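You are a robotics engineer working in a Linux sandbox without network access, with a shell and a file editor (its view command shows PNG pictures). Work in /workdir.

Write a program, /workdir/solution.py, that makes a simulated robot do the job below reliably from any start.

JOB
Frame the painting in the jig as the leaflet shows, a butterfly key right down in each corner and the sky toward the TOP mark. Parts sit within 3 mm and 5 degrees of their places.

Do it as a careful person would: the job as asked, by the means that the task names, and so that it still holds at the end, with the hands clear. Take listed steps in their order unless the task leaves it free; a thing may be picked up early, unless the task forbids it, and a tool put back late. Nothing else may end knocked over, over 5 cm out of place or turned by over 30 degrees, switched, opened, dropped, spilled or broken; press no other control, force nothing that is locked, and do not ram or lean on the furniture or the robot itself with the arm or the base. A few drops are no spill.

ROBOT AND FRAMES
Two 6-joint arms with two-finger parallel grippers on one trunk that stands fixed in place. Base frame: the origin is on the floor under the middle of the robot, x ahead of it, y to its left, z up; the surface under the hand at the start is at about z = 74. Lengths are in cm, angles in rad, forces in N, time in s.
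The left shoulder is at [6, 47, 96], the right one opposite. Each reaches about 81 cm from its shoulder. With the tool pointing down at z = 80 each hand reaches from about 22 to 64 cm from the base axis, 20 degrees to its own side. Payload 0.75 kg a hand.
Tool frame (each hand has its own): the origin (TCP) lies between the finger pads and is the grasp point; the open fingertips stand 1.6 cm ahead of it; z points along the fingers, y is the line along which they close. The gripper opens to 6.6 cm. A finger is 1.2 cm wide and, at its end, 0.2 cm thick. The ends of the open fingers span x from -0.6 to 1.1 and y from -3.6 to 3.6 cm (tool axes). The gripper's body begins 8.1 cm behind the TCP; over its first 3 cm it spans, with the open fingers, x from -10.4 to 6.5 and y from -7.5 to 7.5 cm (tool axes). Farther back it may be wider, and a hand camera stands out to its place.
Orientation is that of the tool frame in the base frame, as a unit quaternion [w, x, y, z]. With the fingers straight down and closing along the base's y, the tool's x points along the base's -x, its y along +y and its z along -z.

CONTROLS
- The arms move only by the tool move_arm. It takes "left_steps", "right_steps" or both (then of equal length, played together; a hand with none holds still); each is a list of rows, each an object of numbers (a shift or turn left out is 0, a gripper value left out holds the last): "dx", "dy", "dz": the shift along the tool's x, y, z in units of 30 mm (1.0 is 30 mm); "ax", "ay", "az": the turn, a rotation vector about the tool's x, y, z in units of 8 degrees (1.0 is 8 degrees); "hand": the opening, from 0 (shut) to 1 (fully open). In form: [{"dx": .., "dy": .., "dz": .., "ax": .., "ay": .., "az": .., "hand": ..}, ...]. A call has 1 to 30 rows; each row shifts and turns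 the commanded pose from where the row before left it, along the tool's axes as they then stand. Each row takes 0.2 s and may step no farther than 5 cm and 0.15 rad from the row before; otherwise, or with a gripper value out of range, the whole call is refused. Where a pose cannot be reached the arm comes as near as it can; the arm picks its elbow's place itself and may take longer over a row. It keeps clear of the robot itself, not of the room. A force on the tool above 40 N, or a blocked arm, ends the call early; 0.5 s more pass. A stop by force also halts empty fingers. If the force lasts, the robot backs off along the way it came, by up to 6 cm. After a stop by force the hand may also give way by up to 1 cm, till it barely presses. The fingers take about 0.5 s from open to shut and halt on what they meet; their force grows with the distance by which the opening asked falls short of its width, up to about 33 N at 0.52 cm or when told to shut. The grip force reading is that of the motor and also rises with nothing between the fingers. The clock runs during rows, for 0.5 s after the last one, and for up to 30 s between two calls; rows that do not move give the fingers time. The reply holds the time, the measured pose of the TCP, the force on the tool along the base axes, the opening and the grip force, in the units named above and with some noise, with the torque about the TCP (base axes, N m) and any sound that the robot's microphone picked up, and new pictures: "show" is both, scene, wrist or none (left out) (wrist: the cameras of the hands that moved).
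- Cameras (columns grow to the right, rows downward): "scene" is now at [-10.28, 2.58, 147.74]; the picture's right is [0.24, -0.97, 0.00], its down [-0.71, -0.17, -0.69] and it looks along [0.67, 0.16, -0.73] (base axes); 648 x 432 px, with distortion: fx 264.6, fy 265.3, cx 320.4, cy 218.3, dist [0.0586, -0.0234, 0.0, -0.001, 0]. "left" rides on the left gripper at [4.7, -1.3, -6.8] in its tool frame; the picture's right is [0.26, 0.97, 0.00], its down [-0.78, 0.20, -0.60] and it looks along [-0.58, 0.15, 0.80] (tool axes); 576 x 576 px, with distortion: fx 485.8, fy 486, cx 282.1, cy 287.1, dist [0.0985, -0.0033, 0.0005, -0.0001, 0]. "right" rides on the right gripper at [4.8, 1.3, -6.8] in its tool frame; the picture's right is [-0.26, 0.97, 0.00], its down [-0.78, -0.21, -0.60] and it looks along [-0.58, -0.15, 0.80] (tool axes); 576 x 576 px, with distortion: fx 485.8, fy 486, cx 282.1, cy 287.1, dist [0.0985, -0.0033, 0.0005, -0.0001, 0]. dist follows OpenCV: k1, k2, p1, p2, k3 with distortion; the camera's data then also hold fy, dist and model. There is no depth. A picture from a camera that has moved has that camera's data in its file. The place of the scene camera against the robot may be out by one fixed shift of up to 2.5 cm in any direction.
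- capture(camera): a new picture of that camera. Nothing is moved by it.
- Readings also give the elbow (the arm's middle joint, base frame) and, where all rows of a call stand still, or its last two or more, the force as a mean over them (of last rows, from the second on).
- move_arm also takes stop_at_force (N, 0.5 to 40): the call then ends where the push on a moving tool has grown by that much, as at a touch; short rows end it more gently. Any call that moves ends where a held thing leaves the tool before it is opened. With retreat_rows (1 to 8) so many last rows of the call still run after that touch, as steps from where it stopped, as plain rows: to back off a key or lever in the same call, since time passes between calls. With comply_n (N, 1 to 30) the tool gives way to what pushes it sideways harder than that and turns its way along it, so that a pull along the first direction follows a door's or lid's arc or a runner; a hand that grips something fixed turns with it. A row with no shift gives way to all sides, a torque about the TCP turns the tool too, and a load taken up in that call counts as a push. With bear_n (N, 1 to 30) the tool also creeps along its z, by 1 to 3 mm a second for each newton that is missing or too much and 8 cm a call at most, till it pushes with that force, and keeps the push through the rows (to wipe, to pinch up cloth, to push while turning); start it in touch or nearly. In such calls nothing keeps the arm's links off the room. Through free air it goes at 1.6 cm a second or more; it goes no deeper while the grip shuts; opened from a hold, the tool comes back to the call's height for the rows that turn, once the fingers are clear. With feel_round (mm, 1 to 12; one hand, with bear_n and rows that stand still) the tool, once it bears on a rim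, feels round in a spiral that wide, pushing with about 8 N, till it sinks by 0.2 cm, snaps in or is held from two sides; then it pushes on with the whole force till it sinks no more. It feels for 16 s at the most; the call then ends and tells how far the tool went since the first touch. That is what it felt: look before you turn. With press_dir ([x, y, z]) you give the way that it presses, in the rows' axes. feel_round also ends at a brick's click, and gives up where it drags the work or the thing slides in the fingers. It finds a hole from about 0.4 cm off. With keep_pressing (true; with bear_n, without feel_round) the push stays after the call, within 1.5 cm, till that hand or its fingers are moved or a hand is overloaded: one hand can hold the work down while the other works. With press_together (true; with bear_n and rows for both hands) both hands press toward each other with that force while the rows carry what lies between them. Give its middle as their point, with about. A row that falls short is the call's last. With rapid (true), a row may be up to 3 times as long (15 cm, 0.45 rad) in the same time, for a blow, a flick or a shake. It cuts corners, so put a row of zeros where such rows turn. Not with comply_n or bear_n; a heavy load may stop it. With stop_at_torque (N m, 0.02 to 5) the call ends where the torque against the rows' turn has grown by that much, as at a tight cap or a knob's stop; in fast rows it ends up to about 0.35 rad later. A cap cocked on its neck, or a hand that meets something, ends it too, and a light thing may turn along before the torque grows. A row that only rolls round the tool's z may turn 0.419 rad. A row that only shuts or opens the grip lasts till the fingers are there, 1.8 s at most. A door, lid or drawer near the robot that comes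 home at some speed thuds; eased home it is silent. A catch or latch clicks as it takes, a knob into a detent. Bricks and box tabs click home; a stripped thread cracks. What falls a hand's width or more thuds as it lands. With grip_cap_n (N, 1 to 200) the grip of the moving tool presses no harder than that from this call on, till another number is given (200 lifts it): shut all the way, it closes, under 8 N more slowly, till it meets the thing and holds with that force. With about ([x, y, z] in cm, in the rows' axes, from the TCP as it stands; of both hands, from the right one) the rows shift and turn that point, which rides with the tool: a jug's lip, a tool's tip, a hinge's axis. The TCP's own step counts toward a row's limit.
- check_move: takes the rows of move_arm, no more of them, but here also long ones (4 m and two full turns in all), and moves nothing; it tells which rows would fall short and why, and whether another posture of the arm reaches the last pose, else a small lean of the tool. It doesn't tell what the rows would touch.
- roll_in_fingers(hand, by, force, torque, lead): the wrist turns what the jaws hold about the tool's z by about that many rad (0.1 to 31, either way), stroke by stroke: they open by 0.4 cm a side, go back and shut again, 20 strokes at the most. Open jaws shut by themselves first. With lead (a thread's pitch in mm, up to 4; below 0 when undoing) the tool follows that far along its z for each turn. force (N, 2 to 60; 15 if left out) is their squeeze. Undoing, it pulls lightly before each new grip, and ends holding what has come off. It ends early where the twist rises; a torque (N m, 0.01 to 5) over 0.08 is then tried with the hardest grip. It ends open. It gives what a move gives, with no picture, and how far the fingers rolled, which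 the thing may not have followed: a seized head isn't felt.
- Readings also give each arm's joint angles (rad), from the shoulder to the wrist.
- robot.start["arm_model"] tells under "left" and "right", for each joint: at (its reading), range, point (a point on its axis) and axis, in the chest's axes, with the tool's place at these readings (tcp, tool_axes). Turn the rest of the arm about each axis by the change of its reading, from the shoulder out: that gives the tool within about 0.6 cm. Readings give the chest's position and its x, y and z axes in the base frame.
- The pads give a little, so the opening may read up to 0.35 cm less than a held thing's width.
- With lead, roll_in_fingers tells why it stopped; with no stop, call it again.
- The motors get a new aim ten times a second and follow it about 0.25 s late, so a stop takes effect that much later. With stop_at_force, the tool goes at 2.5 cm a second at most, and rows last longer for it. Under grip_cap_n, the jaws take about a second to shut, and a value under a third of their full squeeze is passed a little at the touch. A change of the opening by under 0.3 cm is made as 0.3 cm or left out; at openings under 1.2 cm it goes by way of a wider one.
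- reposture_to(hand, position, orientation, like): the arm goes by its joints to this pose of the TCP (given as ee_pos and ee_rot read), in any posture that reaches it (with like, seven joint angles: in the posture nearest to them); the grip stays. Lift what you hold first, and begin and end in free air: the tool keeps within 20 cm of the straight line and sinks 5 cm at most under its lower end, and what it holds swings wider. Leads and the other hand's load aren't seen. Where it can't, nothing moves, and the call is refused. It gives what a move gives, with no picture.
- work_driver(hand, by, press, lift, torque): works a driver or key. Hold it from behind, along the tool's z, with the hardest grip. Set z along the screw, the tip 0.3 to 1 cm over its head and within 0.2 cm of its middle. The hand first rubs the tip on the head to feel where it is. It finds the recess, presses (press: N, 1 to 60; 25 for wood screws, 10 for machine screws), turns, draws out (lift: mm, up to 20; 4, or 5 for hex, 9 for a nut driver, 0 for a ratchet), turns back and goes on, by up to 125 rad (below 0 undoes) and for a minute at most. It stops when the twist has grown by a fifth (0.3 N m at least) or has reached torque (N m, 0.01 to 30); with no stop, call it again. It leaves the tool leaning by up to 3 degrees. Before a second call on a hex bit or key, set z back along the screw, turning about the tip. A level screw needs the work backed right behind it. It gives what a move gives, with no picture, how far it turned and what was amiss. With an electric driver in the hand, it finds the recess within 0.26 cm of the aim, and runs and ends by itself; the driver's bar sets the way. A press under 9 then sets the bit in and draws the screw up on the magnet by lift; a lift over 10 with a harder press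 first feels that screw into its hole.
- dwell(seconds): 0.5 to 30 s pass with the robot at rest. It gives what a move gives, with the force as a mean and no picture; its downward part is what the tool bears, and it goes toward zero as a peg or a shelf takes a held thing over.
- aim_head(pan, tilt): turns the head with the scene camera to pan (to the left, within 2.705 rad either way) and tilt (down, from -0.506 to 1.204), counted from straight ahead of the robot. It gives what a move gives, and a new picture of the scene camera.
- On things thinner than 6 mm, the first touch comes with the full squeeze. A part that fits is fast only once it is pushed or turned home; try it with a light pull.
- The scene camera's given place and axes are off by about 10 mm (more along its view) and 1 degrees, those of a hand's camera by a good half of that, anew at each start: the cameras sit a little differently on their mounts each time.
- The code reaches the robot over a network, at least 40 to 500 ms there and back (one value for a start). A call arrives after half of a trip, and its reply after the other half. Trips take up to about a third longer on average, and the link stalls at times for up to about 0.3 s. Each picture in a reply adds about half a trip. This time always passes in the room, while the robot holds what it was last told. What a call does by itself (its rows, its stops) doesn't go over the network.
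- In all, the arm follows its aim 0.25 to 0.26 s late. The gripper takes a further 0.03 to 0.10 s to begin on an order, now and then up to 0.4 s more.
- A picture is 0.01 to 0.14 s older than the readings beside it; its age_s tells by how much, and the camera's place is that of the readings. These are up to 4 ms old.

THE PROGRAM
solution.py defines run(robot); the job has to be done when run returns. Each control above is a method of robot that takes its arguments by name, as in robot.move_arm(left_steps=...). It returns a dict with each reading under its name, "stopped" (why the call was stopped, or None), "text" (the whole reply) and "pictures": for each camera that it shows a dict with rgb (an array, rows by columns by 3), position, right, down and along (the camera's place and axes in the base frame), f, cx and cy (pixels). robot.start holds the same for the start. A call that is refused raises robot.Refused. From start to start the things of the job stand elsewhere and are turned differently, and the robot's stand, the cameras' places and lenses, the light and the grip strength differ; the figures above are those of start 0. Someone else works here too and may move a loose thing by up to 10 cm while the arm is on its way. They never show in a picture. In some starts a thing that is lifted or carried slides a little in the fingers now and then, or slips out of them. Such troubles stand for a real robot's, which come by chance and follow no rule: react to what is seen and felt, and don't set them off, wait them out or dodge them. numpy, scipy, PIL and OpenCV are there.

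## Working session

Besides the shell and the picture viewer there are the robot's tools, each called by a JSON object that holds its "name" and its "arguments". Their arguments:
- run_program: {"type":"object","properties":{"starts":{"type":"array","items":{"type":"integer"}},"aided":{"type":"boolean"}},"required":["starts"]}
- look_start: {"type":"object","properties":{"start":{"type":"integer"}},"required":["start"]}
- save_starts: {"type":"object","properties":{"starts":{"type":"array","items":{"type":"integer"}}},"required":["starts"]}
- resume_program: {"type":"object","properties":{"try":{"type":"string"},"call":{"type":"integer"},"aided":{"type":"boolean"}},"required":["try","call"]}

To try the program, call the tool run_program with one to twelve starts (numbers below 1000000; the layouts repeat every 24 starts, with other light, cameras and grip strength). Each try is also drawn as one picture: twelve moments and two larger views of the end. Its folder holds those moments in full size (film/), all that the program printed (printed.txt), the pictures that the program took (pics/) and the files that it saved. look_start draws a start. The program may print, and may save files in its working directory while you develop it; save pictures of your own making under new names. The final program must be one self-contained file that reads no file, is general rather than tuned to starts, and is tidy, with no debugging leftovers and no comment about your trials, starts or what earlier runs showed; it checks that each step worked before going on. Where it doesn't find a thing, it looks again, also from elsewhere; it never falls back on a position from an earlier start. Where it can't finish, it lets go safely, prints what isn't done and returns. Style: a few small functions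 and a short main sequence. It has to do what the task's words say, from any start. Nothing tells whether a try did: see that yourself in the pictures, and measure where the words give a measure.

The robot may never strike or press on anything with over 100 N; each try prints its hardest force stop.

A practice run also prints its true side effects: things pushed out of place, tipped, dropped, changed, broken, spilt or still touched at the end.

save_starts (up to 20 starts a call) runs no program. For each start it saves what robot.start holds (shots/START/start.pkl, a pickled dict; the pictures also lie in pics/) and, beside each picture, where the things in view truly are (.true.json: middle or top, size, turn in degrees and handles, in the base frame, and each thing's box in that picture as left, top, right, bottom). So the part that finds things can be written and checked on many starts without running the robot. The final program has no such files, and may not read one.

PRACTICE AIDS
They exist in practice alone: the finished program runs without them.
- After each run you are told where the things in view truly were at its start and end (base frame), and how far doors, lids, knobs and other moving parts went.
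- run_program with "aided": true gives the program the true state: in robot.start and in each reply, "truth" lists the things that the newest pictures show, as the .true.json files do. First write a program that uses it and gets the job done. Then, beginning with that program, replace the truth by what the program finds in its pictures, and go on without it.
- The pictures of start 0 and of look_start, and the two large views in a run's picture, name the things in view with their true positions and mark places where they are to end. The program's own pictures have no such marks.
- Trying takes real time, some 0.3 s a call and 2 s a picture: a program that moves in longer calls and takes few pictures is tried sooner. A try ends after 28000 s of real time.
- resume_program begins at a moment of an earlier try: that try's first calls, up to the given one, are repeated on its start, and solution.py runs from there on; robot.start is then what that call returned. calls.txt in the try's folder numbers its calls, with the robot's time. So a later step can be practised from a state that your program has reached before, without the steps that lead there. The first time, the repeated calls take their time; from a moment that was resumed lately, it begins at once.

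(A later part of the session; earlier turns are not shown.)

```bash
cd /workdir; cat src/h_bench.py
```

```text
# ---------------------------------------------------------------- the job and what is known of it

SEEN, GLIMPSED = 0.35, 1.5  # how far off a loose part may be when a hand camera, or only the head, has seen it

# Where a part goes, in the jig's frame; its offsets from there at the last look and when it is let go;
# how far beside that way it may be; the rails that it rests on.
Place = namedtuple("Place", "name kind pose way slack rails")


def rail_place(name, quarter):
    along_blocks, between_mitres = [(0, -0.02, 1.05), (0, -0.07, 0)], [(0, -0.36, 2.0), (0, 0.03, 0)]
    return Place(name, RAILS, turn(2, quarter * np.pi / 2) @ shift(y=-HALF),
                 along_blocks if quarter % 2 else between_mitres, 0.13, ())


def key_place(name, angle, *rails):
    pose = turn(2, angle * DEG) @ planar(HALF * np.sqrt(2) - SOCKET_FROM_TIP, 0, SOCKET_FLOOR, np.pi / 2)
    return Place(name, KEYS, pose, [(0, 0, 1.37), (0, 0, 0.55)], 0.08, rails)


def straight_down(place):
    """The same place, reached without any care for what is next to it."""
    return place._replace(way=np.outer((1, 0), place.pose[2, :3]), slack=0.5)


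TOP, BOTTOM, LEFT, RIGHT = FRAME = (rail_place("top rail", 1), rail_place("bottom rail", 3),
                                    rail_place("left rail", 2), rail_place("right rail", 0))
SOCKETS = (key_place("top right key", -45, TOP, RIGHT), key_place("top left key", 45, TOP, LEFT),
           key_place("bottom right key", -135, BOTTOM, RIGHT), key_place("bottom left key", 135, BOTTOM, LEFT))
PICTURE = (Place("barn panel", BARNS, shift(0, 3, LEDGE_TOP), [(0, 0, 1.2), (0, 0, 0.1)], 0.13, FRAME),
           Place("spruce panel", SPRUCES, shift(0, -3, LEDGE_TOP), [(0, -0.04, 1.2), (0, -0.01, 0.65)], 0.13, FRAME))
PLACES = (*FRAME, *SOCKETS, *PICTURE)


class Part:
    """A rail, key or panel. `doubt` is how far off its pose may be."""

    def __init__(self, kind, pose, doubt):
        self.kind, self.shape, self.pose, self.doubt = kind, kind.shape, pose, doubt
        self.misfits = 0  # how often it has been found not to sit right

    def middle(self):
        return carry(self.pose, self.shape.middle)

    def spun(self, spin):
        """Its pose after a turn about its middle by a rotation vector."""
        return screw(np.r_[0, 0, 0, spin], self.middle()) @ self.pose

    def on_table(self):
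        return np.allclose(self.pose, self.shape.resting(self.pose, TABLE), atol=1e-3)

    def play(self, doubt, rise=0.0):
        """Twists by which it may lie elsewhere on its floor, or be lifted off it."""
        half = self.shape.size / 2
        turns = 0.6 * np.array([rise, rise, doubt]) / np.maximum(half[[1, 0, 0]], (1.1, 1.1, 2.5))
        return wobble(planar(*self.middle(), yaw_of(self.pose)), [doubt, doubt, rise], turns)


class Bench:
    """The arms, the jig, the parts and what else stands about."""

    def __init__(self, robot):
        self.robot = robot
        self.arms = [Arm(robot, "left"), Arm(robot, "right")]
        self.jig, self.extent, self.head_fix = None, np.zeros(GRID.shape[:2], bool), np.eye(4)
        self.obstacles = np.full(GRID.shape[:2], TABLE + 16, np.float32)
        self.loose, self.fitted = [], {}
        self.fallen, self.unfound = [], []
        self.lost_at, self.falls, self.setbacks = np.zeros(3), Counter(), Counter()

    def fixed(self):
        return [self.jig, *self.fitted.values()] if self.jig else []

    def bodies(self, without=None):
        return [body for body in self.fixed() + self.loose if body is not without]

    def unfilled(self):
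        return [place for place in PLACES if place.name not in self.fitted]

    def unkeyed(self):
        """The places of the fitted rails that no key holds yet."""
        keyed = {rail.name for place in SOCKETS if place.name in self.fitted for rail in place.rails}
        return [place for place in FRAME if place.name in self.fitted and place.name not in keyed]

    def rigid(self):
        """Whether the frame is keyed all round."""
        return all(place.name in self.fitted for place in SOCKETS)

    def missing(self, kind):
        """How many parts of a kind are not accounted for."""
        known = [*self.fitted.values(), *(part for part in self.loose if part.doubt <= SEEN)]
        return sum(place.kind is kind for place in PLACES) - sum(part.kind is kind for part in known)

    def at_large(self):
        """The parts that have fallen and have not turned up since."""
        return [lost for lost in self.fallen + self.unfound if self.missing(lost.kind) > 0]

    def known(self, without=None):
        return [body for body in self.bodies(without) if getattr(body, "doubt", 0) <= SEEN]

    def lose(self, part):
        """Keep of a part only where it last was. If that was not on the table, it may have fallen anyhow."""
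        self.lost_at = part.middle()
        self.loose = [other for other in self.loose if other is not part]
        self.fitted = {name: other for name, other in self.fitted.items() if other is not part}
        if part.on_table():
            self.loose.append(Part(part.kind, part.pose, GLIMPSED))
        else:
            self.fallen.append(part)
            self.falls[part.shape] += 1

    def square_up(self):
        """Take keys and keyed rails to be right at their places, for the jig leaves them no other way to lie."""
        free = [place.name for place in self.unkeyed()]
        for place in FRAME + SOCKETS:
            if place.name in self.fitted and place.name not in free:
                self.fitted[place.name].pose = self.jig.pose @ place.pose

    def goal(self, place):
        """Where a part belongs, given how the jig and the rails under it lie."""
        frames = [self.fitted[rail.name].pose @ inv(rail.pose) for rail in place.rails] or [self.jig.pose]
        return flattened(np.mean(frames, axis=0), self.jig.pose[2, 3]) @ place.pose

    def room(self, without=None):
        """Height maps with a tight, an easy and a wide margin round everything.

        The head overrates low things, so the tight map takes them to be no higher than the parts.
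        """
        low = cv2.erode(np.minimum(self.obstacles, TABLE + 2), disc(0.5 / CELL))
        least = np.where(self.extent & (self.obstacles < TABLE + 8), low, self.obstacles)
        return [cv2.dilate(raised(floor, self.bodies(without)), disc(margin / CELL))
                for floor, margin in ((least, 0.25), (self.obstacles, 0.75), (self.obstacles, 2))]


def overlaps(part, bodies, share=0.1):
    """Whether more than a share of a part, seen from above, lies over one of some bodies."""
    middle = part.shape.middle
    inside = np.concatenate([middle + size * (part.shape.points[::3] - middle) for size in (0.3, 0.6, 0.8)])
    inside = carry(part.pose, inside)
    for body in bodies:
        inside[:, 2] = carry(body.pose, body.shape.solids[0].mean(0))[2]
        if (body.shape.gap(carry(inv(body.pose), inside)) < 0).mean() > share:
            return True
    return False


def clearance(part, bodies):
    """How far a part is from the nearest of some bodies or the table; below zero where it reaches into one."""
    points = carry(part.pose, np.r_[part.shape.points, [solid.mean(0) for solid in part.shape.solids]])
    return min(points[:, 2].min() - TABLE, *(b.shape.gap(carry(inv(b.pose), points)).min() for b in bodies))


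def flattened(pose, z):
    return planar(pose[0, 3], pose[1, 3], z, yaw_of(pose))


def apart(a, b):
    return norm(a[:2, 3] - b[:2, 3])


# ---------------------------------------------------------------- looking with a hand

MATCH = 0.42  # least score of a true match


def matches(fit, least=MATCH):
    return fit.score > least and fit.count >= 20


def in_sight(picture, body, border=4):
    """The share of a body that lies within a picture."""
    return picture.shows(picture.project(carry(body.pose, body.shape.points)), border).mean()


def in_hand(arm):
    if arm.held:
        arm.held.pose = arm.tool() @ arm.grip
    return [arm.held] if arm.held else []


def check_grip(bench, arm, picture):
    """Measure how the held part sits in the fingers: about as it was taken, unless it has slid."""
    tool, best = arm.tool(), None
    job = picture, [Body(arm.held.shape, tool @ arm.taken)], [*fingers(tool, arm.gap), *bench.fitted.values()]
    for play, rock in ((1, 2.5 if arm.held.kind is KEYS else 1), (4, 4), (10, 7)):
        modes = wobble(tool @ shift(TIP[0], 0, 1.2), [0.1 * play, 0.06, 0.08 * play],
                       np.array([rock, 1.5 * play, rock]) * DEG)
        fit = align([job], modes)
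        if matches(fit, best.score + 0.05 if best else MATCH):
            best, arm.grip = fit, inv(tool) @ fit.motion @ job[1][0].pose
            arm.taken = arm.grip if play > 1 else arm.taken
        if fit.score > 0.65:
            break


def expect(bench, arm, picture, part):
    """Match a rail that should lie in the jig. Give up a free one if a good view shows nothing like it there."""
    fit = align([(picture, [part], bench.bodies(part) + in_hand(arm))], part.play(0.12))
    free = part in bench.loose + [bench.fitted[place.name] for place in bench.unkeyed()]
    if free and picture.anchored and fit.count > 120 and fit.score < 0.31:
        bench.lose(part)
        raise Trouble(f"a {part.kind.name} in the jig has been shifted")
    return fit


def check_hand(bench, arm, picture):
    """Measure where the hand is from the jig and what is in it, and how the rails have shifted while they can."""
    fit = align([(picture, bench.fixed(), bench.loose + in_hand(arm))], arm.modes())
    picture.anchored = matches(fit, 0.36) and fit.count >= 40
    if not picture.anchored:
        return
    rails = [part for part in bench.fitted.values()
             if part.kind is RAILS and not bench.rigid() and in_sight(picture, part) > 0.08]
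    arm.learn(picture, fit, wobble(arm.tool(), 0.15, 0.5 * DEG) if rails else STILL)
    for body, play in [(bench.jig, STILL)] * bool(rails) + [(rail, rail.play(0.12)) for rail in rails]:
        fit = align([(picture, [body], bench.bodies(body) + in_hand(arm))], np.r_[arm.modes(), play])
        if matches(fit) and fit.count > 60:
            arm.learn(picture, fit, play)
    for rail in rails:
        fit = expect(bench, arm, picture, rail)
        if matches(fit) and fit.count > 60:
            rail.pose = fit.motion @ rail.pose


def stands_out(picture, body, others):
    """Whether a picture shows a body in a warmer colour than the table, and no timber round about it."""
    colours = against_table(picture)
    warmth, free = colours[..., 0] - colours[..., 2], picture.clear & ~picture.silhouette(others, 3)
    around = picture.silhouette([body], 12) & ~picture.silhouette([body], 5) & free
    return (np.median(warmth[picture.silhouette([body]) & picture.clear]) > 0.03
            and (warmth[around] > 0.14).sum() <= 0.25 * around.sum())


def pale_on_rails(bench, picture, least=1.6):
    """Mask of the pixels that should show a fitted rail, but are much paler than most of those."""
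    rails = picture.silhouette([part for part in bench.fitted.values() if part.kind is RAILS]) & picture.clear
    light = picture.smooth.mean(-1)
    return rails & (light > least * np.median(light[rails])) if rails.any() else rails


def is_socket(bench, picture, key):
    """Whether what looks like a key is only the dark socket of its shape."""
    rails = [part for part in bench.fitted.values() if part.kind is RAILS]
    both = picture.silhouette([key]) & picture.silhouette(rails) & picture.clear
    return both.sum() > 200 and pale_on_rails(bench, picture, 1.3)[both].mean() < 0.25


def check_in_jig(bench, picture, part, floor, doubt):
    """Measure how a part lies in the jig: flat on its floor, unless the picture clearly tells otherwise."""
    def attempt(guess, rise):
        fit = align([(picture, [guess], bench.bodies(part))], guess.play(doubt, rise))
        return fit, Body(part.shape, fit.motion @ guess.pose)

    fit, found = attempt(Part(part.kind, flattened(part.pose, floor), SEEN), 0)
    other, askew = attempt(part, 0.08 if part.kind is KEYS else 0.3)
    lift = (carry(askew.pose, part.shape.corners) - part.shape.corners)[:, 2].max() - floor
    if other.score > fit.score + 0.05 and (lift > 0.17 or not matches(fit, 0.5)):
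        fit, found = other, askew
    if not (picture.anchored and matches(fit)):
        return False
    if part.kind is KEYS and (fit.score < 0.5 or is_socket(bench, picture, found)):
        return False
    part.pose = found.pose
    return True


def name_panel(picture, part):
    """Give a panel the motif and the way up that its colours show. If they show none, its back is in view."""
    colours, mixes = against_table(picture), RANDOM.dirichlet(np.full(4, 0.5), 300)

    def agreement(kind, pose):
        if carry(inv(pose), picture.pose[:3, 3])[2] < PANEL_HEIGHT:
            return 0.31 + 0.01 * (kind is part.kind)
        total = seen = 0
        for colour, weight, outline in kind.patches:
            pixels = picture.project(carry(pose, mixes @ level(outline, PANEL_HEIGHT)))
            u, v = pixels[picture.shows(pixels)].round().astype(int).T
            total, seen = total + weight * likeness(colours[v, u], colour).sum(), seen + weight * len(u)
        return total / (seen + 10)

    poses = [part.pose @ side @ turn(2, yaw) for side in (np.eye(4), OVERTURNED[PANEL]) for yaw in (0, np.pi)]
    part.kind, part.pose = max(itertools.product((BARNS, SPRUCES), poses), key=lambda way: agreement(*way))


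def shows_pins(picture, part):
    """Whether a part is a rail with a pin that shows pale against its ledge."""
    pins = np.array([np.r_[PIN * (side, 1), 1.3] for side in (1, -1)])
    pixels = picture.project(carry(part.pose, pins[:, None] + [(0, 0, 0), (-0.9, 0, -0.5), (0.9, 0, -0.5)]))
    u, v = np.moveaxis(pixels[picture.shows(pixels).all(1)].round().astype(int), -1, 0)
    light = picture.smooth.mean(-1)[v, u]
    return part.kind is RAILS and (light[:, 0] > 1.45 * light[:, 1:].max(1)).any()


def is_walnut(picture, body):
    return likeness(against_table(picture)[picture.silhouette([body]) & picture.clear], "walnut").mean() > 0.3


def unexplained(bench, picture):
    """Mask of the pixels that show neither edges of known things, nor known keys, nor the jig's bolts and label."""
    known, drawn = bench.known(), np.zeros(picture.rgb.shape[:2], np.uint8)
    u, v = picture.project(Outline(picture, known, [], np.eye(4)).points).round().astype(int).T
    drawn[v, u] = 1
    covered = picture.silhouette([Body(TRIMMINGS, bench.jig.pose), *(b for b in known if b.shape is KEY)], 3)
    return ~covered & (cv2.dilate(drawn, disc(3)) == 0)


def own_edges(bench, picture, body):
    """The share of a body's outline that lies on edges which nothing known accounts for."""
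    outline = Outline(picture, [body], bench.known(), np.eye(4))
    pixels = picture.project(outline.points)
    offsets, strengths = outline.edges(pixels, 1.5)
    return np.mean(strengths * np.exp(-offsets ** 2) * picture.shows(pixels, mask=unexplained(bench, picture)))


def is_fallen_key(bench, picture, key):
    """Whether a key that is matched at a socket is pale, and one elsewhere has edges of its own."""
    if any(norm((carry(bench.jig.pose, place.pose[:3, 3]) - key.middle())[:2]) < 1 for place in SOCKETS):
        return not is_socket(bench, picture, key)
    return own_edges(bench, picture, key) > 0.35


def is_new_part(bench, picture, part, found, fit, flat):
    """Whether a first match is beyond doubt: it rests on enough edges, takes up free room, and has its colour."""
    behind_something = lookup(cv2.erode(bench.obstacles, disc(3.5 / CELL)), found.middle()) > TABLE + 9
    if (fit.score - 0.3) * np.sqrt(fit.count) < 2.3 or behind_something:
        return False
    if flat:
        return (not overlaps(found, bench.known(part))
                and (part.kind is not KEYS or fit.score > 0.6 or stands_out(picture, found, bench.bodies(part))))
    gap = clearance(found, bench.known(part))
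    if part.kind is KEYS:
        return -0.4 < gap < 0.6 and is_fallen_key(bench, picture, found)
    return (abs(gap) < 1 and in_sight(picture, found) > 0.62 and own_edges(bench, picture, found) > 0.36
            and (part.shape is PANEL or shows_pins(picture, found) or is_walnut(picture, found)))


def best_match(bench, arm, picture, part, guesses, flat):
    """The best fit from some guesses, the part so found, and whether it lies flat on the table.

    Once a part of its shape has fallen, it may also be overturned, or lean on something.
    """
    def attempt(pose, flat):
        guess = Part(part.kind, pose, part.doubt)
        play = guess.play(part.doubt, 0 if flat else 0.25 * part.doubt * np.sqrt(part.shape.size[0]))
        fit = align([(picture, [guess], bench.bodies(part))], np.r_[arm.modes(), play])
        return fit, Part(part.kind, fit.motion @ pose, part.doubt), flat

    fit, found, _ = max((attempt(pose, flat) for pose in guesses), key=lambda t: t[0].score * (t[0].count >= 45))
    tumbled = bench.falls[part.shape] or found.pose[2, 2] < 0.9
    if tumbled and part.shape is not PANEL and not shows_pins(picture, found):
        other = attempt(inv(fit.motion) @ found.pose @ OVERTURNED[part.shape], flat)
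        if other[0].score > fit.score + 0.02 or shows_pins(picture, other[1]):
            fit, found, _ = other
    if tumbled and flat and part.kind is not KEYS and fit.score < 0.65:
        other = attempt(found.pose, False)
        if other[0].score > fit.score + 0.1:
            return other
    return fit, found, flat


def check_part(bench, arm, picture, part, guesses=None, flat=True):
    """Measure where a loose part lies, starting from some guesses. The table tells the hand's height too."""
    new = part.doubt > SEEN
    fit, found, flat = best_match(bench, arm, picture, part, guesses or [part.pose], flat and part.on_table())
    if fit.score < (0.52 if new else 0.47) or fit.count < 45:
        return False
    if new and not is_new_part(bench, picture, part, found, fit, flat):
        return False
    if flat:
        seen, guess = inv(picture.pose) @ found.pose, Part(part.kind, inv(fit.motion) @ found.pose, SEEN)
        arm.learn(picture, fit, guess.play(2 * part.doubt, 0.02))
        found.pose = picture.pose @ seen
    resting = part.shape.resting(found.pose, TABLE)
    lift = np.abs(carry(found.pose - resting, part.shape.corners)[:, 2]).max()
    part.pose, part.doubt = resting if flat or lift < 0.5 else found.pose, SEEN
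    if new and part.shape is PANEL:
        name_panel(picture, part)
    return True


def observe(bench, arm):
    """Take a picture with a hand and learn from it how that hand and its load stand."""
    picture = arm.look()
    if arm.held:
        check_grip(bench, arm, picture)
    picture.blank(fingers(arm.tool(), arm.gap) + in_hand(arm))
    check_hand(bench, arm, picture)
    in_hand(arm)
    return picture
```

```bash
cd /workdir; cat src/b_shapes.py; cat src/j_search.py
```

```text
# ---------------------------------------------------------------- shapes

class Shape:
    """Visible edges, sampled every millimetre, and the convex solids that hide them."""

    def __init__(self, edges, solids):
        points, tangents = [], []
        for a, b in edges:
            n = max(2, int(norm(b - a) / 0.1))
            points.append(a + np.outer((np.arange(n) + 0.5) / n, b - a))
            tangents.append(np.tile((b - a) / norm(b - a), (n, 1)))
        self.points, self.tangents = np.concatenate(points), np.concatenate(tangents)
        self.solids = solids
        self.planes = [np.unique(ConvexHull(s).equations.round(5), axis=0) for s in solids]
        self.corners = np.concatenate(solids)
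        self.middle, self.size = (self.corners.max(0) + self.corners.min(0)) / 2, np.ptp(self.corners, axis=0)

    def hides(self, eye, points):
        """Which points lie behind the shape as seen from the eye (all in the shape's frame)."""
        hidden = np.zeros(len(points), bool)
        for planes in self.planes:
            a = planes[:, :3] @ eye + planes[:, 3] + 0.02
            b = points @ planes[:, :3].T + planes[:, 3] + 0.02
            t = a / np.where(a == b, 1e-9, a - b)
            enter = np.where(a > 0, np.where(b <= 0, t, 1), 0).max(1)
            leave = np.where((a <= 0) & (b > 0), t, 1).min(1)
            hidden |= enter < leave
        return hidden

    def gap(self, points):
        """Rough signed distance of points from the shape."""
        return np.min([(points @ p[:, :3].T + p[:, 3]).max(-1) for p in self.planes], axis=0)

    def lowered(self, pose, floor):
        """A pose shifted up or down until the shape touches a floor."""
        return shift(z=floor - carry(pose, self.corners)[:, 2].min()) @ pose

    def resting(self, pose, floor, tipping=False):
        """The pose in which the shape lies on a floor: turned about its middle, or tipping over its lowest corner."""
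        axis = pose[:3, np.abs(pose[2, :3] / self.size).argmax()]
        spin = Rotation.align_vectors([[0, 0, 1]], [axis * np.sign(axis[2])])[0].as_rotvec()
        pivot = self.corners[(self.corners @ pose[2, :3]).argmin()] if tipping else self.middle
        return self.lowered(screw(np.r_[0, 0, 0, spin], carry(pose, pivot)) @ pose, floor)


Body = namedtuple("Body", "shape pose")


def level(outline, z):
    return np.array([(x, y, z) for x, y in outline], float)


def prism(outline, low, high):
    return np.r_[level(outline, low), level(outline, high)]


def ring(corners):
    return list(zip(corners, np.roll(corners, -1, axis=0)))


def oblong(x0, x1, y0, y1):
    return [(x0, y0), (x1, y0), (x1, y1), (x0, y1)]


def box_edges(outline, low, high):
    foot, top = level(outline, low), level(outline, high)
    return ring(foot) + ring(top) + list(zip(foot, top))


HALF = 9.05
RAIL_TOP, RAIL_FACE, LEDGE_TOP, RAIL_WIDTH = 1.8, 3.0, 0.8, 4.3
SOCKET_FLOOR, SOCKET_FROM_TIP, PIN = 0.6, 2.1, np.array([3.0, 3.65])
KEY_HEIGHT, PANEL_HEIGHT, PLATE, BLOCK_TOP = 1.6, 2.0, 1.2, 0.8


def rail_shape():
    """Origin under the middle of the outer face; x along the rail, y toward its ledge."""
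    tip = np.array([HALF, 0.0])
    along, into = np.array([-1, 1]) / np.sqrt(2), np.array([-1, -1]) / np.sqrt(2)
    socket = [tip + along * (SOCKET_FROM_TIP + s) + into * d
              for s, d in ((-0.41, 0), (-0.70, 1.135), (0.70, 1.135), (0.41, 0))]
    end = [tip, *socket, np.array([HALF - RAIL_FACE, RAIL_FACE])]
    knee = np.array([HALF - RAIL_WIDTH, RAIL_WIDTH])
    flip = np.array([-1, 1])
    foot = [tip, knee, knee * flip, tip * flip]
    ledge = level([end[-1], knee, knee * flip, end[-1] * flip], LEDGE_TOP)
    edges = ring(level(end + [p * flip for p in end[::-1]], RAIL_TOP - 0.015))
    edges += ring(level(foot, 0)) + ring(ledge)[:3]
    solids = [prism(foot, 0, SOCKET_FLOOR),
              prism([end[-1], knee, knee * flip, end[-1] * flip], 0, LEDGE_TOP),
              prism([socket[2], socket[3], end[-1], end[-1] * flip, socket[3] * flip,
                     socket[2] * flip], 0, RAIL_TOP),
              prism([(socket[1][0], 0), socket[1], socket[2], socket[2] * flip,
                     socket[1] * flip, (-socket[1][0], 0)], 0, RAIL_TOP),
              prism(oblong(-6, 6, 0, RAIL_FACE), 0, RAIL_TOP)]
    for side in (1, flip):
        edges += [prism([tip * side], 0, RAIL_TOP), prism([knee * side], 0, LEDGE_TOP)]
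        solids.append(prism(np.array([tip, socket[0], socket[1], (socket[1][0], 0)]) * side,
                            0, RAIL_TOP))
        pin = PIN * side
        around = np.array([(np.cos(a), np.sin(a)) for a in np.arange(8) * np.pi / 4])
        edges += ring(level(pin + 0.16 * around, 1.38))
        solids.append(np.r_[prism(pin + 0.3 * around, 0.7, 1.2), level(pin + 0.15 * around, 1.38)])
    return Shape(edges, solids)


def key_shape():
    """Origin under the waist; x from end to end. The foot is chamfered, the top bevelled."""
    def bow(inset, z):
        half, waist = 1.1 - inset, 0.385 - 1.03 * inset
        wing = waist + 0.243 * half
        return level([(half, wing), (0, waist), (-half, wing),
                      (-half, -wing), (0, -waist), (half, -wing)], z)
    bows = np.array([bow(0.13, 0), bow(0, 0.3), bow(0, KEY_HEIGHT - 0.09), bow(0.04, KEY_HEIGHT)])
    edges = [edge for corners in bows for edge in ring(corners)]
    edges += [edge for i in range(6) for edge in zip(bows[:, i], bows[1:, i])]
    return Shape(edges, [bows[:, half].reshape(-1, 3) for half in ([0, 1, 4, 5], [1, 2, 3, 4])])


def panel_shape():
    """Origin under the middle; x toward the sky."""
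    outline = oblong(-5.95, 5.95, -2.925, 2.925)
    return Shape(box_edges(outline, 0, PANEL_HEIGHT), [prism(outline, 0, PANEL_HEIGHT)])


def jig_shape():
    """Origin on the plate in the middle of the frame; x toward the TOP mark."""
    plate = oblong(-11.1, 12.9, -11.1, 11.1)
    edges = ring(level(plate, 0)) + ring(level(plate, -PLATE))
    edges += ring(level(oblong(11.0, 12.4, -2.19, 2.19), 0))
    solids = [prism(plate, -PLATE, 0)]
    section = [(9.12, 0), (9.12, 0.5), (9.34, BLOCK_TOP), (10.54, BLOCK_TOP), (10.54, 0)]
    for quarter, side in itertools.product(range(4), (1, -1)):
        a, b = (carry(turn(2, quarter * np.pi / 2), [(x, side * y, z) for x, z in section])
                for y in (4.58, 8.58))
        edges += ring(a) + ring(b) + list(zip(a, b))
        solids.append(np.r_[a, b])
    return Shape(edges, solids)


def trimmings_shape():
    """The label and the four bolts on the jig's plate."""
    around = 0.8 * np.array([(np.cos(a), np.sin(a)) for a in np.arange(8) * np.pi / 4])
    label = oblong(11.0, 12.4, -2.19, 2.19)
    bolts = [prism(around + middle, 0, 0.4) for middle in oblong(-10.1, 11.9, -10.1, 10.1)]
    return Shape(ring(level(label, 0)), [prism(label, 0, 0.05), *bolts])


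TIP = np.array([0.37, 0.0, 1.6])


def finger_shape():
    """The finger on the tool's +y side when shut, in the tool frame."""
    near, far, back = (0.87, 0, 1.61), (-0.13, 0, 1.59), (0.87, 0.152, 1.61)
    roots = [(1.855, 0.527, -3.475), (-1.925, 0.492, -3.54), (1.9, 2.404, -3.475), (-1.925, 2.4, -3.54)]
    edges = np.array([(near, far), (near, back), (near, roots[0]), (far, roots[1]),
                      (back, roots[2]), ((0.244, 0.178, -0.153), (0.898, 0.527, -3.49))])
    blade = [near, far, back, (-0.13, 0.152, 1.59), *roots]
    heel = [*roots, *((x, y, z) for x, z in ((2.45, -4.3), (2.5, -6), (-2.2, -6)) for y in (0.55, 2.9))]
    return Shape(edges, [np.array(blade), np.array(heel)])


RAIL, KEY, PANEL = rail_shape(), key_shape(), panel_shape()
JIG, TRIMMINGS, FINGER = jig_shape(), trimmings_shape(), finger_shape()
OVERTURNED = {shape: shift(z=shape.size[2]) @ turn(1, np.pi) for shape in (RAIL, KEY, PANEL)}


def fingers(tool, gap):
    return [Body(FINGER, tool @ np.diag([1, side, 1, 1]) @ shift(y=gap / 2)) for side in (1, -1)]


# ---------------------------------------------------------------- searching

KINDS = (BARNS, SPRUCES, RAILS, KEYS)
LIKELY = {BARNS.name: 0.45, SPRUCES.name: 0.42, RAILS.name: 0.55, KEYS.name: 0.45}  # least score of a hint
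TURNS = {RAILS.name: (np.eye(4), shift(y=3.8) @ turn(2, np.pi)), KEYS.name: turn(2, np.arange(6) * 30 * DEG)}
LYING = [turn(2, yaw * DEG) @ turn(axis, np.pi / 2) for axis in (0, 1) for yaw in range(0, 360, 15)]
RISEN = [shift(z=rise) for rise in (0, 0.5, 1)]
LEANING = [shift(z=1) @ turn(axis, sense * angle * DEG) for sense in (1, -1)
           for axis, angle in ((0, 14), (0, 28), (0, 42), (1, 14), (1, 28))]
ANYHOW = [*LYING, *turn(2, np.arange(12) * 15 * DEG),
          *(screw(np.r_[0, 0, 0, spin]) for spin in Rotation.random(300, random_state=1).as_rotvec())]


def round_about(point, reach):
    return point[0] - reach, point[0] + reach, point[1] - reach, point[1] + reach


def quartered(count):
    """The jig given some quarter turns about the middle of its plate."""
    return shift(0.9) @ turn(2, count * np.pi / 2) @ shift(-0.9)


def find_jig(picture, area, extent):
    """The jig's pose as a picture shows it, or None."""
    guess = spot(picture, JIGS, area, extent, floor=TABLE + PLATE, most=1)[0][1]
    tries = []
    for pose in (guess @ quartered(count) for count in range(4)):
        modes = np.r_[wobble(pose, [0.8, 0.8, 0], [0, 0, 3 * DEG]), wobble(picture.pose, 1.0, 1.2 * DEG)]
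        fit = align([(picture, [Body(JIG, pose)], [])], modes)
        tries.append((fit.score + 0.04 * pose[0, 0], fit, pose))
    _, fit, pose = max(tries, key=lambda t: t[0])
    return fit.motion @ pose if matches(fit, 0.3) else None


def head_picture(bench):
    for arm in bench.arms:
        route(bench, arm, park_pose(arm))
    picture = Picture(bench.robot.aim_head(pan=0.0, tilt=0.85)["pictures"]["scene"])
    picture.pose = bench.head_fix @ picture.pose
    return picture


def survey(bench, picture):
    """Note from the head's picture where parts seem to lie and what else stands about."""
    bench.loose = [part for part in bench.loose if part.doubt <= SEEN]
    bench.extent = area = table_extent(picture)
    for kind in KINDS:
        if kind is KEYS:
            bench.obstacles = obstacle_heights(picture, bench.extent, bench.bodies())
            area = area & (bench.obstacles < TABLE + 0.5)
        for _ in range(bench.missing(kind) + 2 * (kind is KEYS and bench.missing(kind) > 0)):
            score, pose = spot(picture, kind, WORKTOP, area, bench.bodies(), most=1)[0]
            if score > LIKELY[kind.name]:
                bench.loose.append(Part(kind, pose, GLIMPSED))


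def meet_jig(bench, arm):
    """Let an arm learn from two or more views of the jig where it stands toward it."""
    views, last = 0, None
    for _ in range(6):
        last = vantage(bench, bench.jig.pose[:3, 3], 36 - 8 * (views > 0), [arm], last)[1]
        travel(bench, arm, last, OPEN)
        picture = arm.look()
        picture.blank(fingers(arm.tool(), arm.gap))
        if not views:
            seen = find_jig(picture, round_about(bench.jig.pose[:2, 3], 12), bench.extent | True)
            if seen is None:
                continue
            count = round(wrap(yaw_of(seen) - yaw_of(bench.jig.pose)) / (np.pi / 2))
            bench.jig = Body(JIG, bench.jig.pose @ quartered(count))
            arm.learn(picture, align_from(picture, bench.jig, seen))
        check_hand(bench, arm, picture)
        views += picture.anchored
        if views == 2:
            return
    raise DeadEnd(f"the {arm.side} hand does not make out the jig")


def align_from(picture, body, seen):
    """The fit of a body that is known to show at about some other pose."""
    fit = align([(picture, [Body(body.shape, seen)], [])], wobble(seen, 0.2, 0.5 * DEG))
    return fit._replace(motion=fit.motion @ seen @ inv(body.pose), weight=fit.weight / 100)


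def get_bearings(bench):
    """Measure the hands' cameras, find the jig and the parts with the head, and let both arms meet the jig."""
    for arm in bench.arms:
        arm.regain()
        arm.find_mount()
    for _ in range(3):
        picture = head_picture(bench)
        seen = find_jig(picture, WORKTOP, table_extent(picture))
        if seen is not None:
            break
    else:
        raise DeadEnd("the jig is not to be seen")
    bench.jig = Body(JIG, flattened(seen, TABLE + PLATE))
    bench.head_fix = bench.jig.pose @ inv(seen)
    picture.pose = bench.head_fix @ picture.pose
    survey(bench, picture)
    for arm in bench.arms:
        meet_jig(bench, arm)


def key_guesses(picture, middle, ways, most, spreads=()):
    """Those of some ways for a key to lie near a point that fit a picture's edges best, each at its best spot.

    For each of the spreads, the best ways so far are varied by angles of that size.
    """
    steps = np.array(list(itertools.product(range(-20, 21, 2), repeat=2)))

    def rated(way):
        pose = shift(*middle) @ way @ shift(*-KEY.middle)
        outline = Outline(picture, [Body(KEY, pose)], [], np.eye(4))
        merits = picture.edge_sum(picture.project(outline.points) + steps[:, None], outline.bins, 2)
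        there = picture.on_plane(picture.project(middle) + steps[merits.argmax()], middle[2])[0]
        return merits.max() / (len(outline.points) + 10), way, shift(*there - middle) @ pose

    def best(ways, count):
        return sorted(map(rated, ways), key=lambda rating: -rating[0])[:count]

    found = best(ways, 3 * most)
    for spread in spreads:
        spins = [screw(np.r_[0, 0, 0, spin]) for spin in RANDOM.normal(size=(20, 3)) * spread * DEG]
        found = [best([way, *spins @ way], 1)[0] for _, way, _ in found]
    return [pose for *_, pose in best([way for _, way, _ in found], most)]


def level_guesses(picture, shape, side, near, most):
    """Those poses of a shape on one of its sides, on the table or the jig near a point, that fit a picture best."""
    across = np.arange(-12, 12.1, 0.5)
    steps = np.array(list(itertools.product(across, across, (0, PLATE + 0.3, PLATE + RAIL_TOP))))

    def rated(yaw):
        pose = shape.lowered(planar(*near, yaw) @ side @ shift(*-shape.middle), TABLE)
        outline = Outline(picture, [Body(shape, pose)], [], np.eye(4))
        few = slice(None, None, 1 + len(outline.points) // 80)
        merits = picture.edge_sum(picture.project(outline.points[few] + steps[:, None]), outline.bins[few], 8)
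        return merits.max() / (len(outline.bins[few]) + 10), shift(*steps[merits.argmax()]) @ pose

    yaws = np.arange(0, 180 if shape is PANEL else 360, 5) * DEG
    return [pose for _, pose in sorted(map(rated, yaws), key=lambda rating: -rating[0])[:most]]


def first_guesses(picture, part):
    """Poses on the table from which to match a part that has been spotted by its colour."""
    guesses = [part.pose @ start for start in TURNS.get(part.kind.name, [np.eye(4)])]
    if part.kind is KEYS:
        guesses += [KEY.lowered(pose, TABLE) for pose in key_guesses(picture, part.middle(), LYING, 3)]
    return guesses


def look_at(bench, point, distance, unlike=None):
    arm, q = vantage(bench, point, distance, bench.arms, unlike)
    travel(bench, arm, q, OPEN)
    return arm, observe(bench, arm)


def note_parts(bench, arm, picture, area):
    """Note afresh all parts that lie on the table in full view."""
    def in_view(part):
        return in_sight(picture, part, 12) > 0.8

    bench.loose = [part for part in bench.loose if not in_view(part)
                   or part.doubt <= SEEN and (not part.on_table() or check_part(bench, arm, picture, part))]
    for kind in KINDS:
        known = bench.known()
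        for score, pose in spot(picture, kind, area, bench.extent, known, most=4):
            part = Part(kind, pose, 1.0)
            if score > 0.8 * LIKELY[kind.name] and in_view(part) and not overlaps(part, known, 0.4):
                hints = [b for b in bench.loose if b.doubt > SEEN and (overlaps(part, [b]) or overlaps(b, [part]))]
                bench.loose = [b for b in bench.loose if b not in hints]
                found = check_part(bench, arm, picture, part, first_guesses(picture, part))
                bench.loose += [part] if found else hints
                known += [part] * found


def inspect(bench, point, distance, fallen=()):
    """Look for parts round a spot on the table, if a hand can; for some kinds, however they may have fallen."""
    try:
        arm, picture = look_at(bench, (*point[:2], TABLE), distance)
    except Trouble:
        return
    note_parts(bench, arm, picture, round_about(point, 0.7 * distance))
    for kind in fallen:
        note_fallen(bench, arm, picture, Part(kind, shift(*point[:2], TABLE), GLIMPSED))


def odd_spots(bench, picture, odd, near, most=9):
    """Points, just over whatever lies there, where a picture has most oddities."""
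    odd = cv2.GaussianBlur(odd.astype(np.float32), (0, 0), 14)
    floors = raised(np.full_like(bench.obstacles, TABLE), bench.known())
    points = np.dstack([GRID, floors + 0.7])[bench.extent & (bench.obstacles < TABLE + 0.5)]
    points = points[(np.abs(picture.project(points) - picture.size / 2) < picture.size / 2 - 20).all(1)]
    u, v = picture.project(points).round().astype(int).T
    merits = odd[v, u] / (1 + norm(points - near, axis=1) / 8)
    for _ in range(most * (len(points) > 0)):
        yield points[merits.argmax()]
        merits[norm(points - points[merits.argmax()], axis=1) < 1.8] = -1


def fallen_guesses(bench, picture, lost):
    """Sets of poses from which to match a part that has fallen: at an empty place, or anyhow and on anything."""
    kind, near = lost.kind, lost.middle()
    for place in bench.unfilled():
        if place.kind is kind and set(bench.fitted) >= {rail.name for rail in place.rails}:
            if apart(bench.goal(place), lost.pose) < 6:
                yield 0.4, [bench.goal(place) @ way for way in RISEN + LEANING * (kind is KEYS)]
    mask, rest = unexplained(bench, picture), copy.copy(picture)
    rest.maps = {1: picture.edge_map(1) * mask}
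    if kind is KEYS:
        odd = rest.edge_map(1).max(0) ** 2 + 0.3 * (pale_on_rails(bench, picture) & mask)
        for middle in odd_spots(bench, picture, odd, near):
            yield 0.8, key_guesses(rest, middle, ANYHOW, 4, (9, 4))
        return
    if kind.shape is PANEL:
        alike = [body for body in bench.known() if body.shape is PANEL]
        for _, pose in spot(picture, kind, round_about(near, 14), bench.extent, alike, TABLE + PLATE, 2):
            yield 1.0, [shift(z=rise) @ pose for rise in (0, 0.8, 1.8)]
    for side, most in [(np.eye(4), 5), *[(OVERTURNED[RAIL], 2)] * (kind is RAILS), (FACES, 2)]:
        for guess in level_guesses(rest, kind.shape, side, near, most):
            yield 0.6, [guess]


def note_fallen(bench, arm, picture, lost):
    """Note the parts of its kind that lie anyhow near a lost one. Tells if one lies as only a fallen one would."""
    for doubt, guesses in fallen_guesses(bench, picture, lost) if bench.missing(lost.kind) > 0 else ():
        part = Part(lost.kind, guesses[0], doubt)
        if check_part(bench, arm, picture, part, guesses, flat=False):
            bench.loose.append(part)
            if not part.on_table() or bench.missing(lost.kind) <= 0:
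                return True
    return False


def find_fallen(bench, lost):
    """Look from several sides for a part that has fallen, so that it is in nobody's way unseen. Tells if it shows."""
    before, last = bench.known(), None
    for distance in (20, 26, 22, 30) if lost.kind is KEYS else (28, 34, 28):
        arm, picture = look_at(bench, (*lost.middle()[:2], TABLE + PLATE), distance, last)
        note_parts(bench, arm, picture, round_about(lost.middle(), 0.7 * distance))
        if note_fallen(bench, arm, picture, lost) or bench.missing(lost.kind) <= 0:
            return True
        new = [part for part in bench.known() if part.shape is lost.shape and not any(part is b for b in before)]
        if any(part.pose[2, 2] < 0.9 or apart(part.pose, lost.pose) < 5 for part in new):
            return True
        last = arm.q
    return False


def seek_fallen(bench):
    """Look for each part that has fallen, and keep in mind those that do not show."""
    while bench.fallen:
        lost = bench.fallen.pop()
        bench.unfound.append(lost)
        if bench.missing(lost.kind) <= 0 or find_fallen(bench, lost):
            bench.unfound.remove(lost)


def follow_hints(bench, kind):
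    for hint in [part for part in bench.loose if part.kind is kind and part.doubt > SEEN]:
        if hint in bench.loose and bench.missing(kind) > 0:
            bench.loose.remove(hint)
            inspect(bench, hint.middle(), 20 if kind is KEYS else 27)


def searches(bench, kind):
    """Look ever harder for a kind of part, pausing after each step: by the hints at hand, with the head, everywhere.

    A new find calls for a new survey, since the head may have taken it for an obstacle.
    """
    sweep = [bench.jig.pose[:2, 3], *itertools.product((35, 51, 67), range(-36, 37, 18))]
    sweep, surveyed = sorted(sweep, key=lambda point: norm(point - bench.lost_at[:2])), None
    while sweep:
        follow_hints(bench, kind)
        yield [part for part in bench.loose if part.kind is kind and part.doubt <= SEEN]
        if surveyed is None or bench.missing(kind) < surveyed:
            surveyed = bench.missing(kind)
            survey(bench, head_picture(bench))
        else:
            inspect(bench, sweep.pop(0), 30, [kind] * any(lost.kind is kind for lost in bench.at_large()))
    yield [part for part in bench.loose if part.kind is kind and part.doubt <= SEEN]


def next_leg(bench, place):
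    """The next leg toward filling a place. What lies in the jig or askew goes first."""
    for parts in searches(bench, place.kind):
        if leg := plan(bench, [part for part in parts if not part.on_table()], place) or plan(bench, parts, place):
            return leg
    raise DeadEnd(f"no {place.kind.name} is to be had")
```

```bash
cd /workdir; cat dev/t_panel.py; python3 dev/t_panel.py 045; python3 dev/t_panel.py 043; python3 dev/t_panel.py 041
```

```text
import glob,re,sys
import numpy as np
N=r'([-\d.]+)'
for name in ('barn','spruce'):
  rows=[]
  for f in sorted(sum((glob.glob('runs/%s_*/log.txt'%r) for r in sys.argv[1:]),[])):
    t=open(f).read()
    for m in re.finditer(r'pick (\w+) %s panel [^\n]*tilt (\S+) x (\S+)[^\n]*\n((?:(?!\] pick ).)*?)\] put %s panel \(%s %s [^\n]*\n(.*?)(?=\n *\[\d+\] (?:put|####))'%(name,name,N,N),t,re.S):
        body=m[7]; lu=re.findall(r'=line_up \(%s %s'%(N,N),body); g=re.search(r'let_go \(%s %s %s'%(N,N,N),body)
        on=re.findall(r'\] on \w \S+ off \[ *%s +%s'%(N,N),body); on2=re.findall(r'=on \w \S+ off \[ *%s +%s +%s'%(N,N,N),body.split('let_go')[0])
        k=re.search(r'=misfit \[[^\]]*\] off \(%s %s %s'%(N,N,N),body)
        if not(g and k): continue
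        rows.append((f[5:17].replace('_start','_'),m[1][0],m[2],m[3],*on[0],*on2[-1],k[1],k[2],k[3],len(re.findall(r'\] press ',body))))
  A=np.array([[float(v) for v in r[4:]] for r in rows]); print(name,len(rows),'mean',A.mean(0).round(2),'sd',A.std(0).round(2))
  for r in rows:
      if r[-1]: print('  ',*r)
barn 4 mean [ 0.05 -0.02 -0.01 -0.01 -0.01  0.05 -0.01  0.    0.  ] sd [0.03 0.09 0.06 0.07 0.1  0.06 0.06 0.   0.  ]
spruce 4 mean [-0.02 -0.03 -0.04 -0.04 -0.02  0.17  0.03  0.17  0.5 ] sd [0.05 0.05 0.06 0.04 0.05 0.14 0.03 0.17 0.5 ]
   045_170 r -10 -1.3 0.07 -0.06 0.06 -0.05 -0.05 0.30 0.08 0.33 1
   045_175 r -10 0.2 -0.03 0.05 -0.02 -0.02 -0.09 0.32 0.05 0.36 1
barn 10 mean [ 0.03  0.02 -0.   -0.   -0.02  0.07 -0.01  0.    0.  ] sd [0.04 0.05 0.07 0.04 0.11 0.05 0.05 0.   0.  ]
spruce 14 mean [-0.    0.02 -0.02 -0.01  0.03  0.03  0.06  0.44  1.07] sd [0.07 0.04 0.07 0.06 0.16 0.23 0.04 0.31 0.7 ]
   043_169 r -10 -1.3 0.03 0.01 0.01 0. 0.19 0.24 0.03 0.51 1
   043_170 r -10 -1.3 0.09 -0.03 -0.02 0.03 -0.31 0.33 0.11 0.46 1
   043_171 r -18 0.3 -0.14 0.01 -0.1 -0.03 0.07 0.08 0.04 0.13 1
   043_173 r -10 0.2 0.11 0.02 0.07 -0.15 -0.25 -0.17 0.11 0.06 1
   043_174 r -18 0.3 -0.06 0.08 -0.07 0.02 0.12 0.40 -0.02 0.55 1
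   043_175 r -10 0.2 0.04 0.05 -0.12 0.06 0.02 0.15 0.05 0.16 1
   043_177 r -18 0.3 -0.03 0.08 -0.1 0.05 -0.05 0.24 0.12 0.37 1
   043_178 r -10 -0.2 0.07 0.05 0.06 -0.02 0.24 0.00 0.04 0.95 2
   043_178 r 0 -1.6 -0.03 0.02 0.07 0.04 0.18 -0.08 0.08 0.76 2
   043_178 r -24 1.9 -0.04 0.08 0.1 0.04 0.14 -0.16 0.10 0.70 2
   043_178 r 0 -0.1 -0.06 -0.02 -0. -0.03 0.15 -0.12 0.05 0.76 2
barn 8 mean [-0.03 -0.01 -0.01  0.02 -0.03 -0.01  0.    0.    0.  ] sd [0.06 0.07 0.06 0.05 0.1  0.05 0.08 0.   0.  ]
spruce 10 mean [-0.    0.03  0.03  0.04  0.01  0.17  0.06  0.28  0.8 ] sd [0.05 0.06 0.08 0.06 0.11 0.14 0.04 0.22 0.6 ]
   041_155 r -18 0.3 0.02 0.12 0.16 0.07 0.13 0.34 0.05 0.50 1
   041_156 r -18 0.3 0.09 -0.01 0.18 0.15 0.14 0.24 0.09 0.67 2
   041_157 r -18 0.3 -0.02 0.07 0.03 0.01 -0.01 0.22 0.09 0.23 1
   041_159 r -18 0.3 0.05 0.06 -0.03 -0.06 -0.1 0.31 0.05 0.40 1
   041_161 r -18 0.3 0.01 0.09 -0.02 0.03 -0.12 0.27 0.06 0.43 1
   041_163 r -18 0.3 -0.07 -0.01 -0.04 0.03 -0.03 0.00 0.13 0.20 1
   041_166 r -10 0.2 -0.09 -0.02 -0.04 0.15 0.18 0.30 0.07 0.35 1
```

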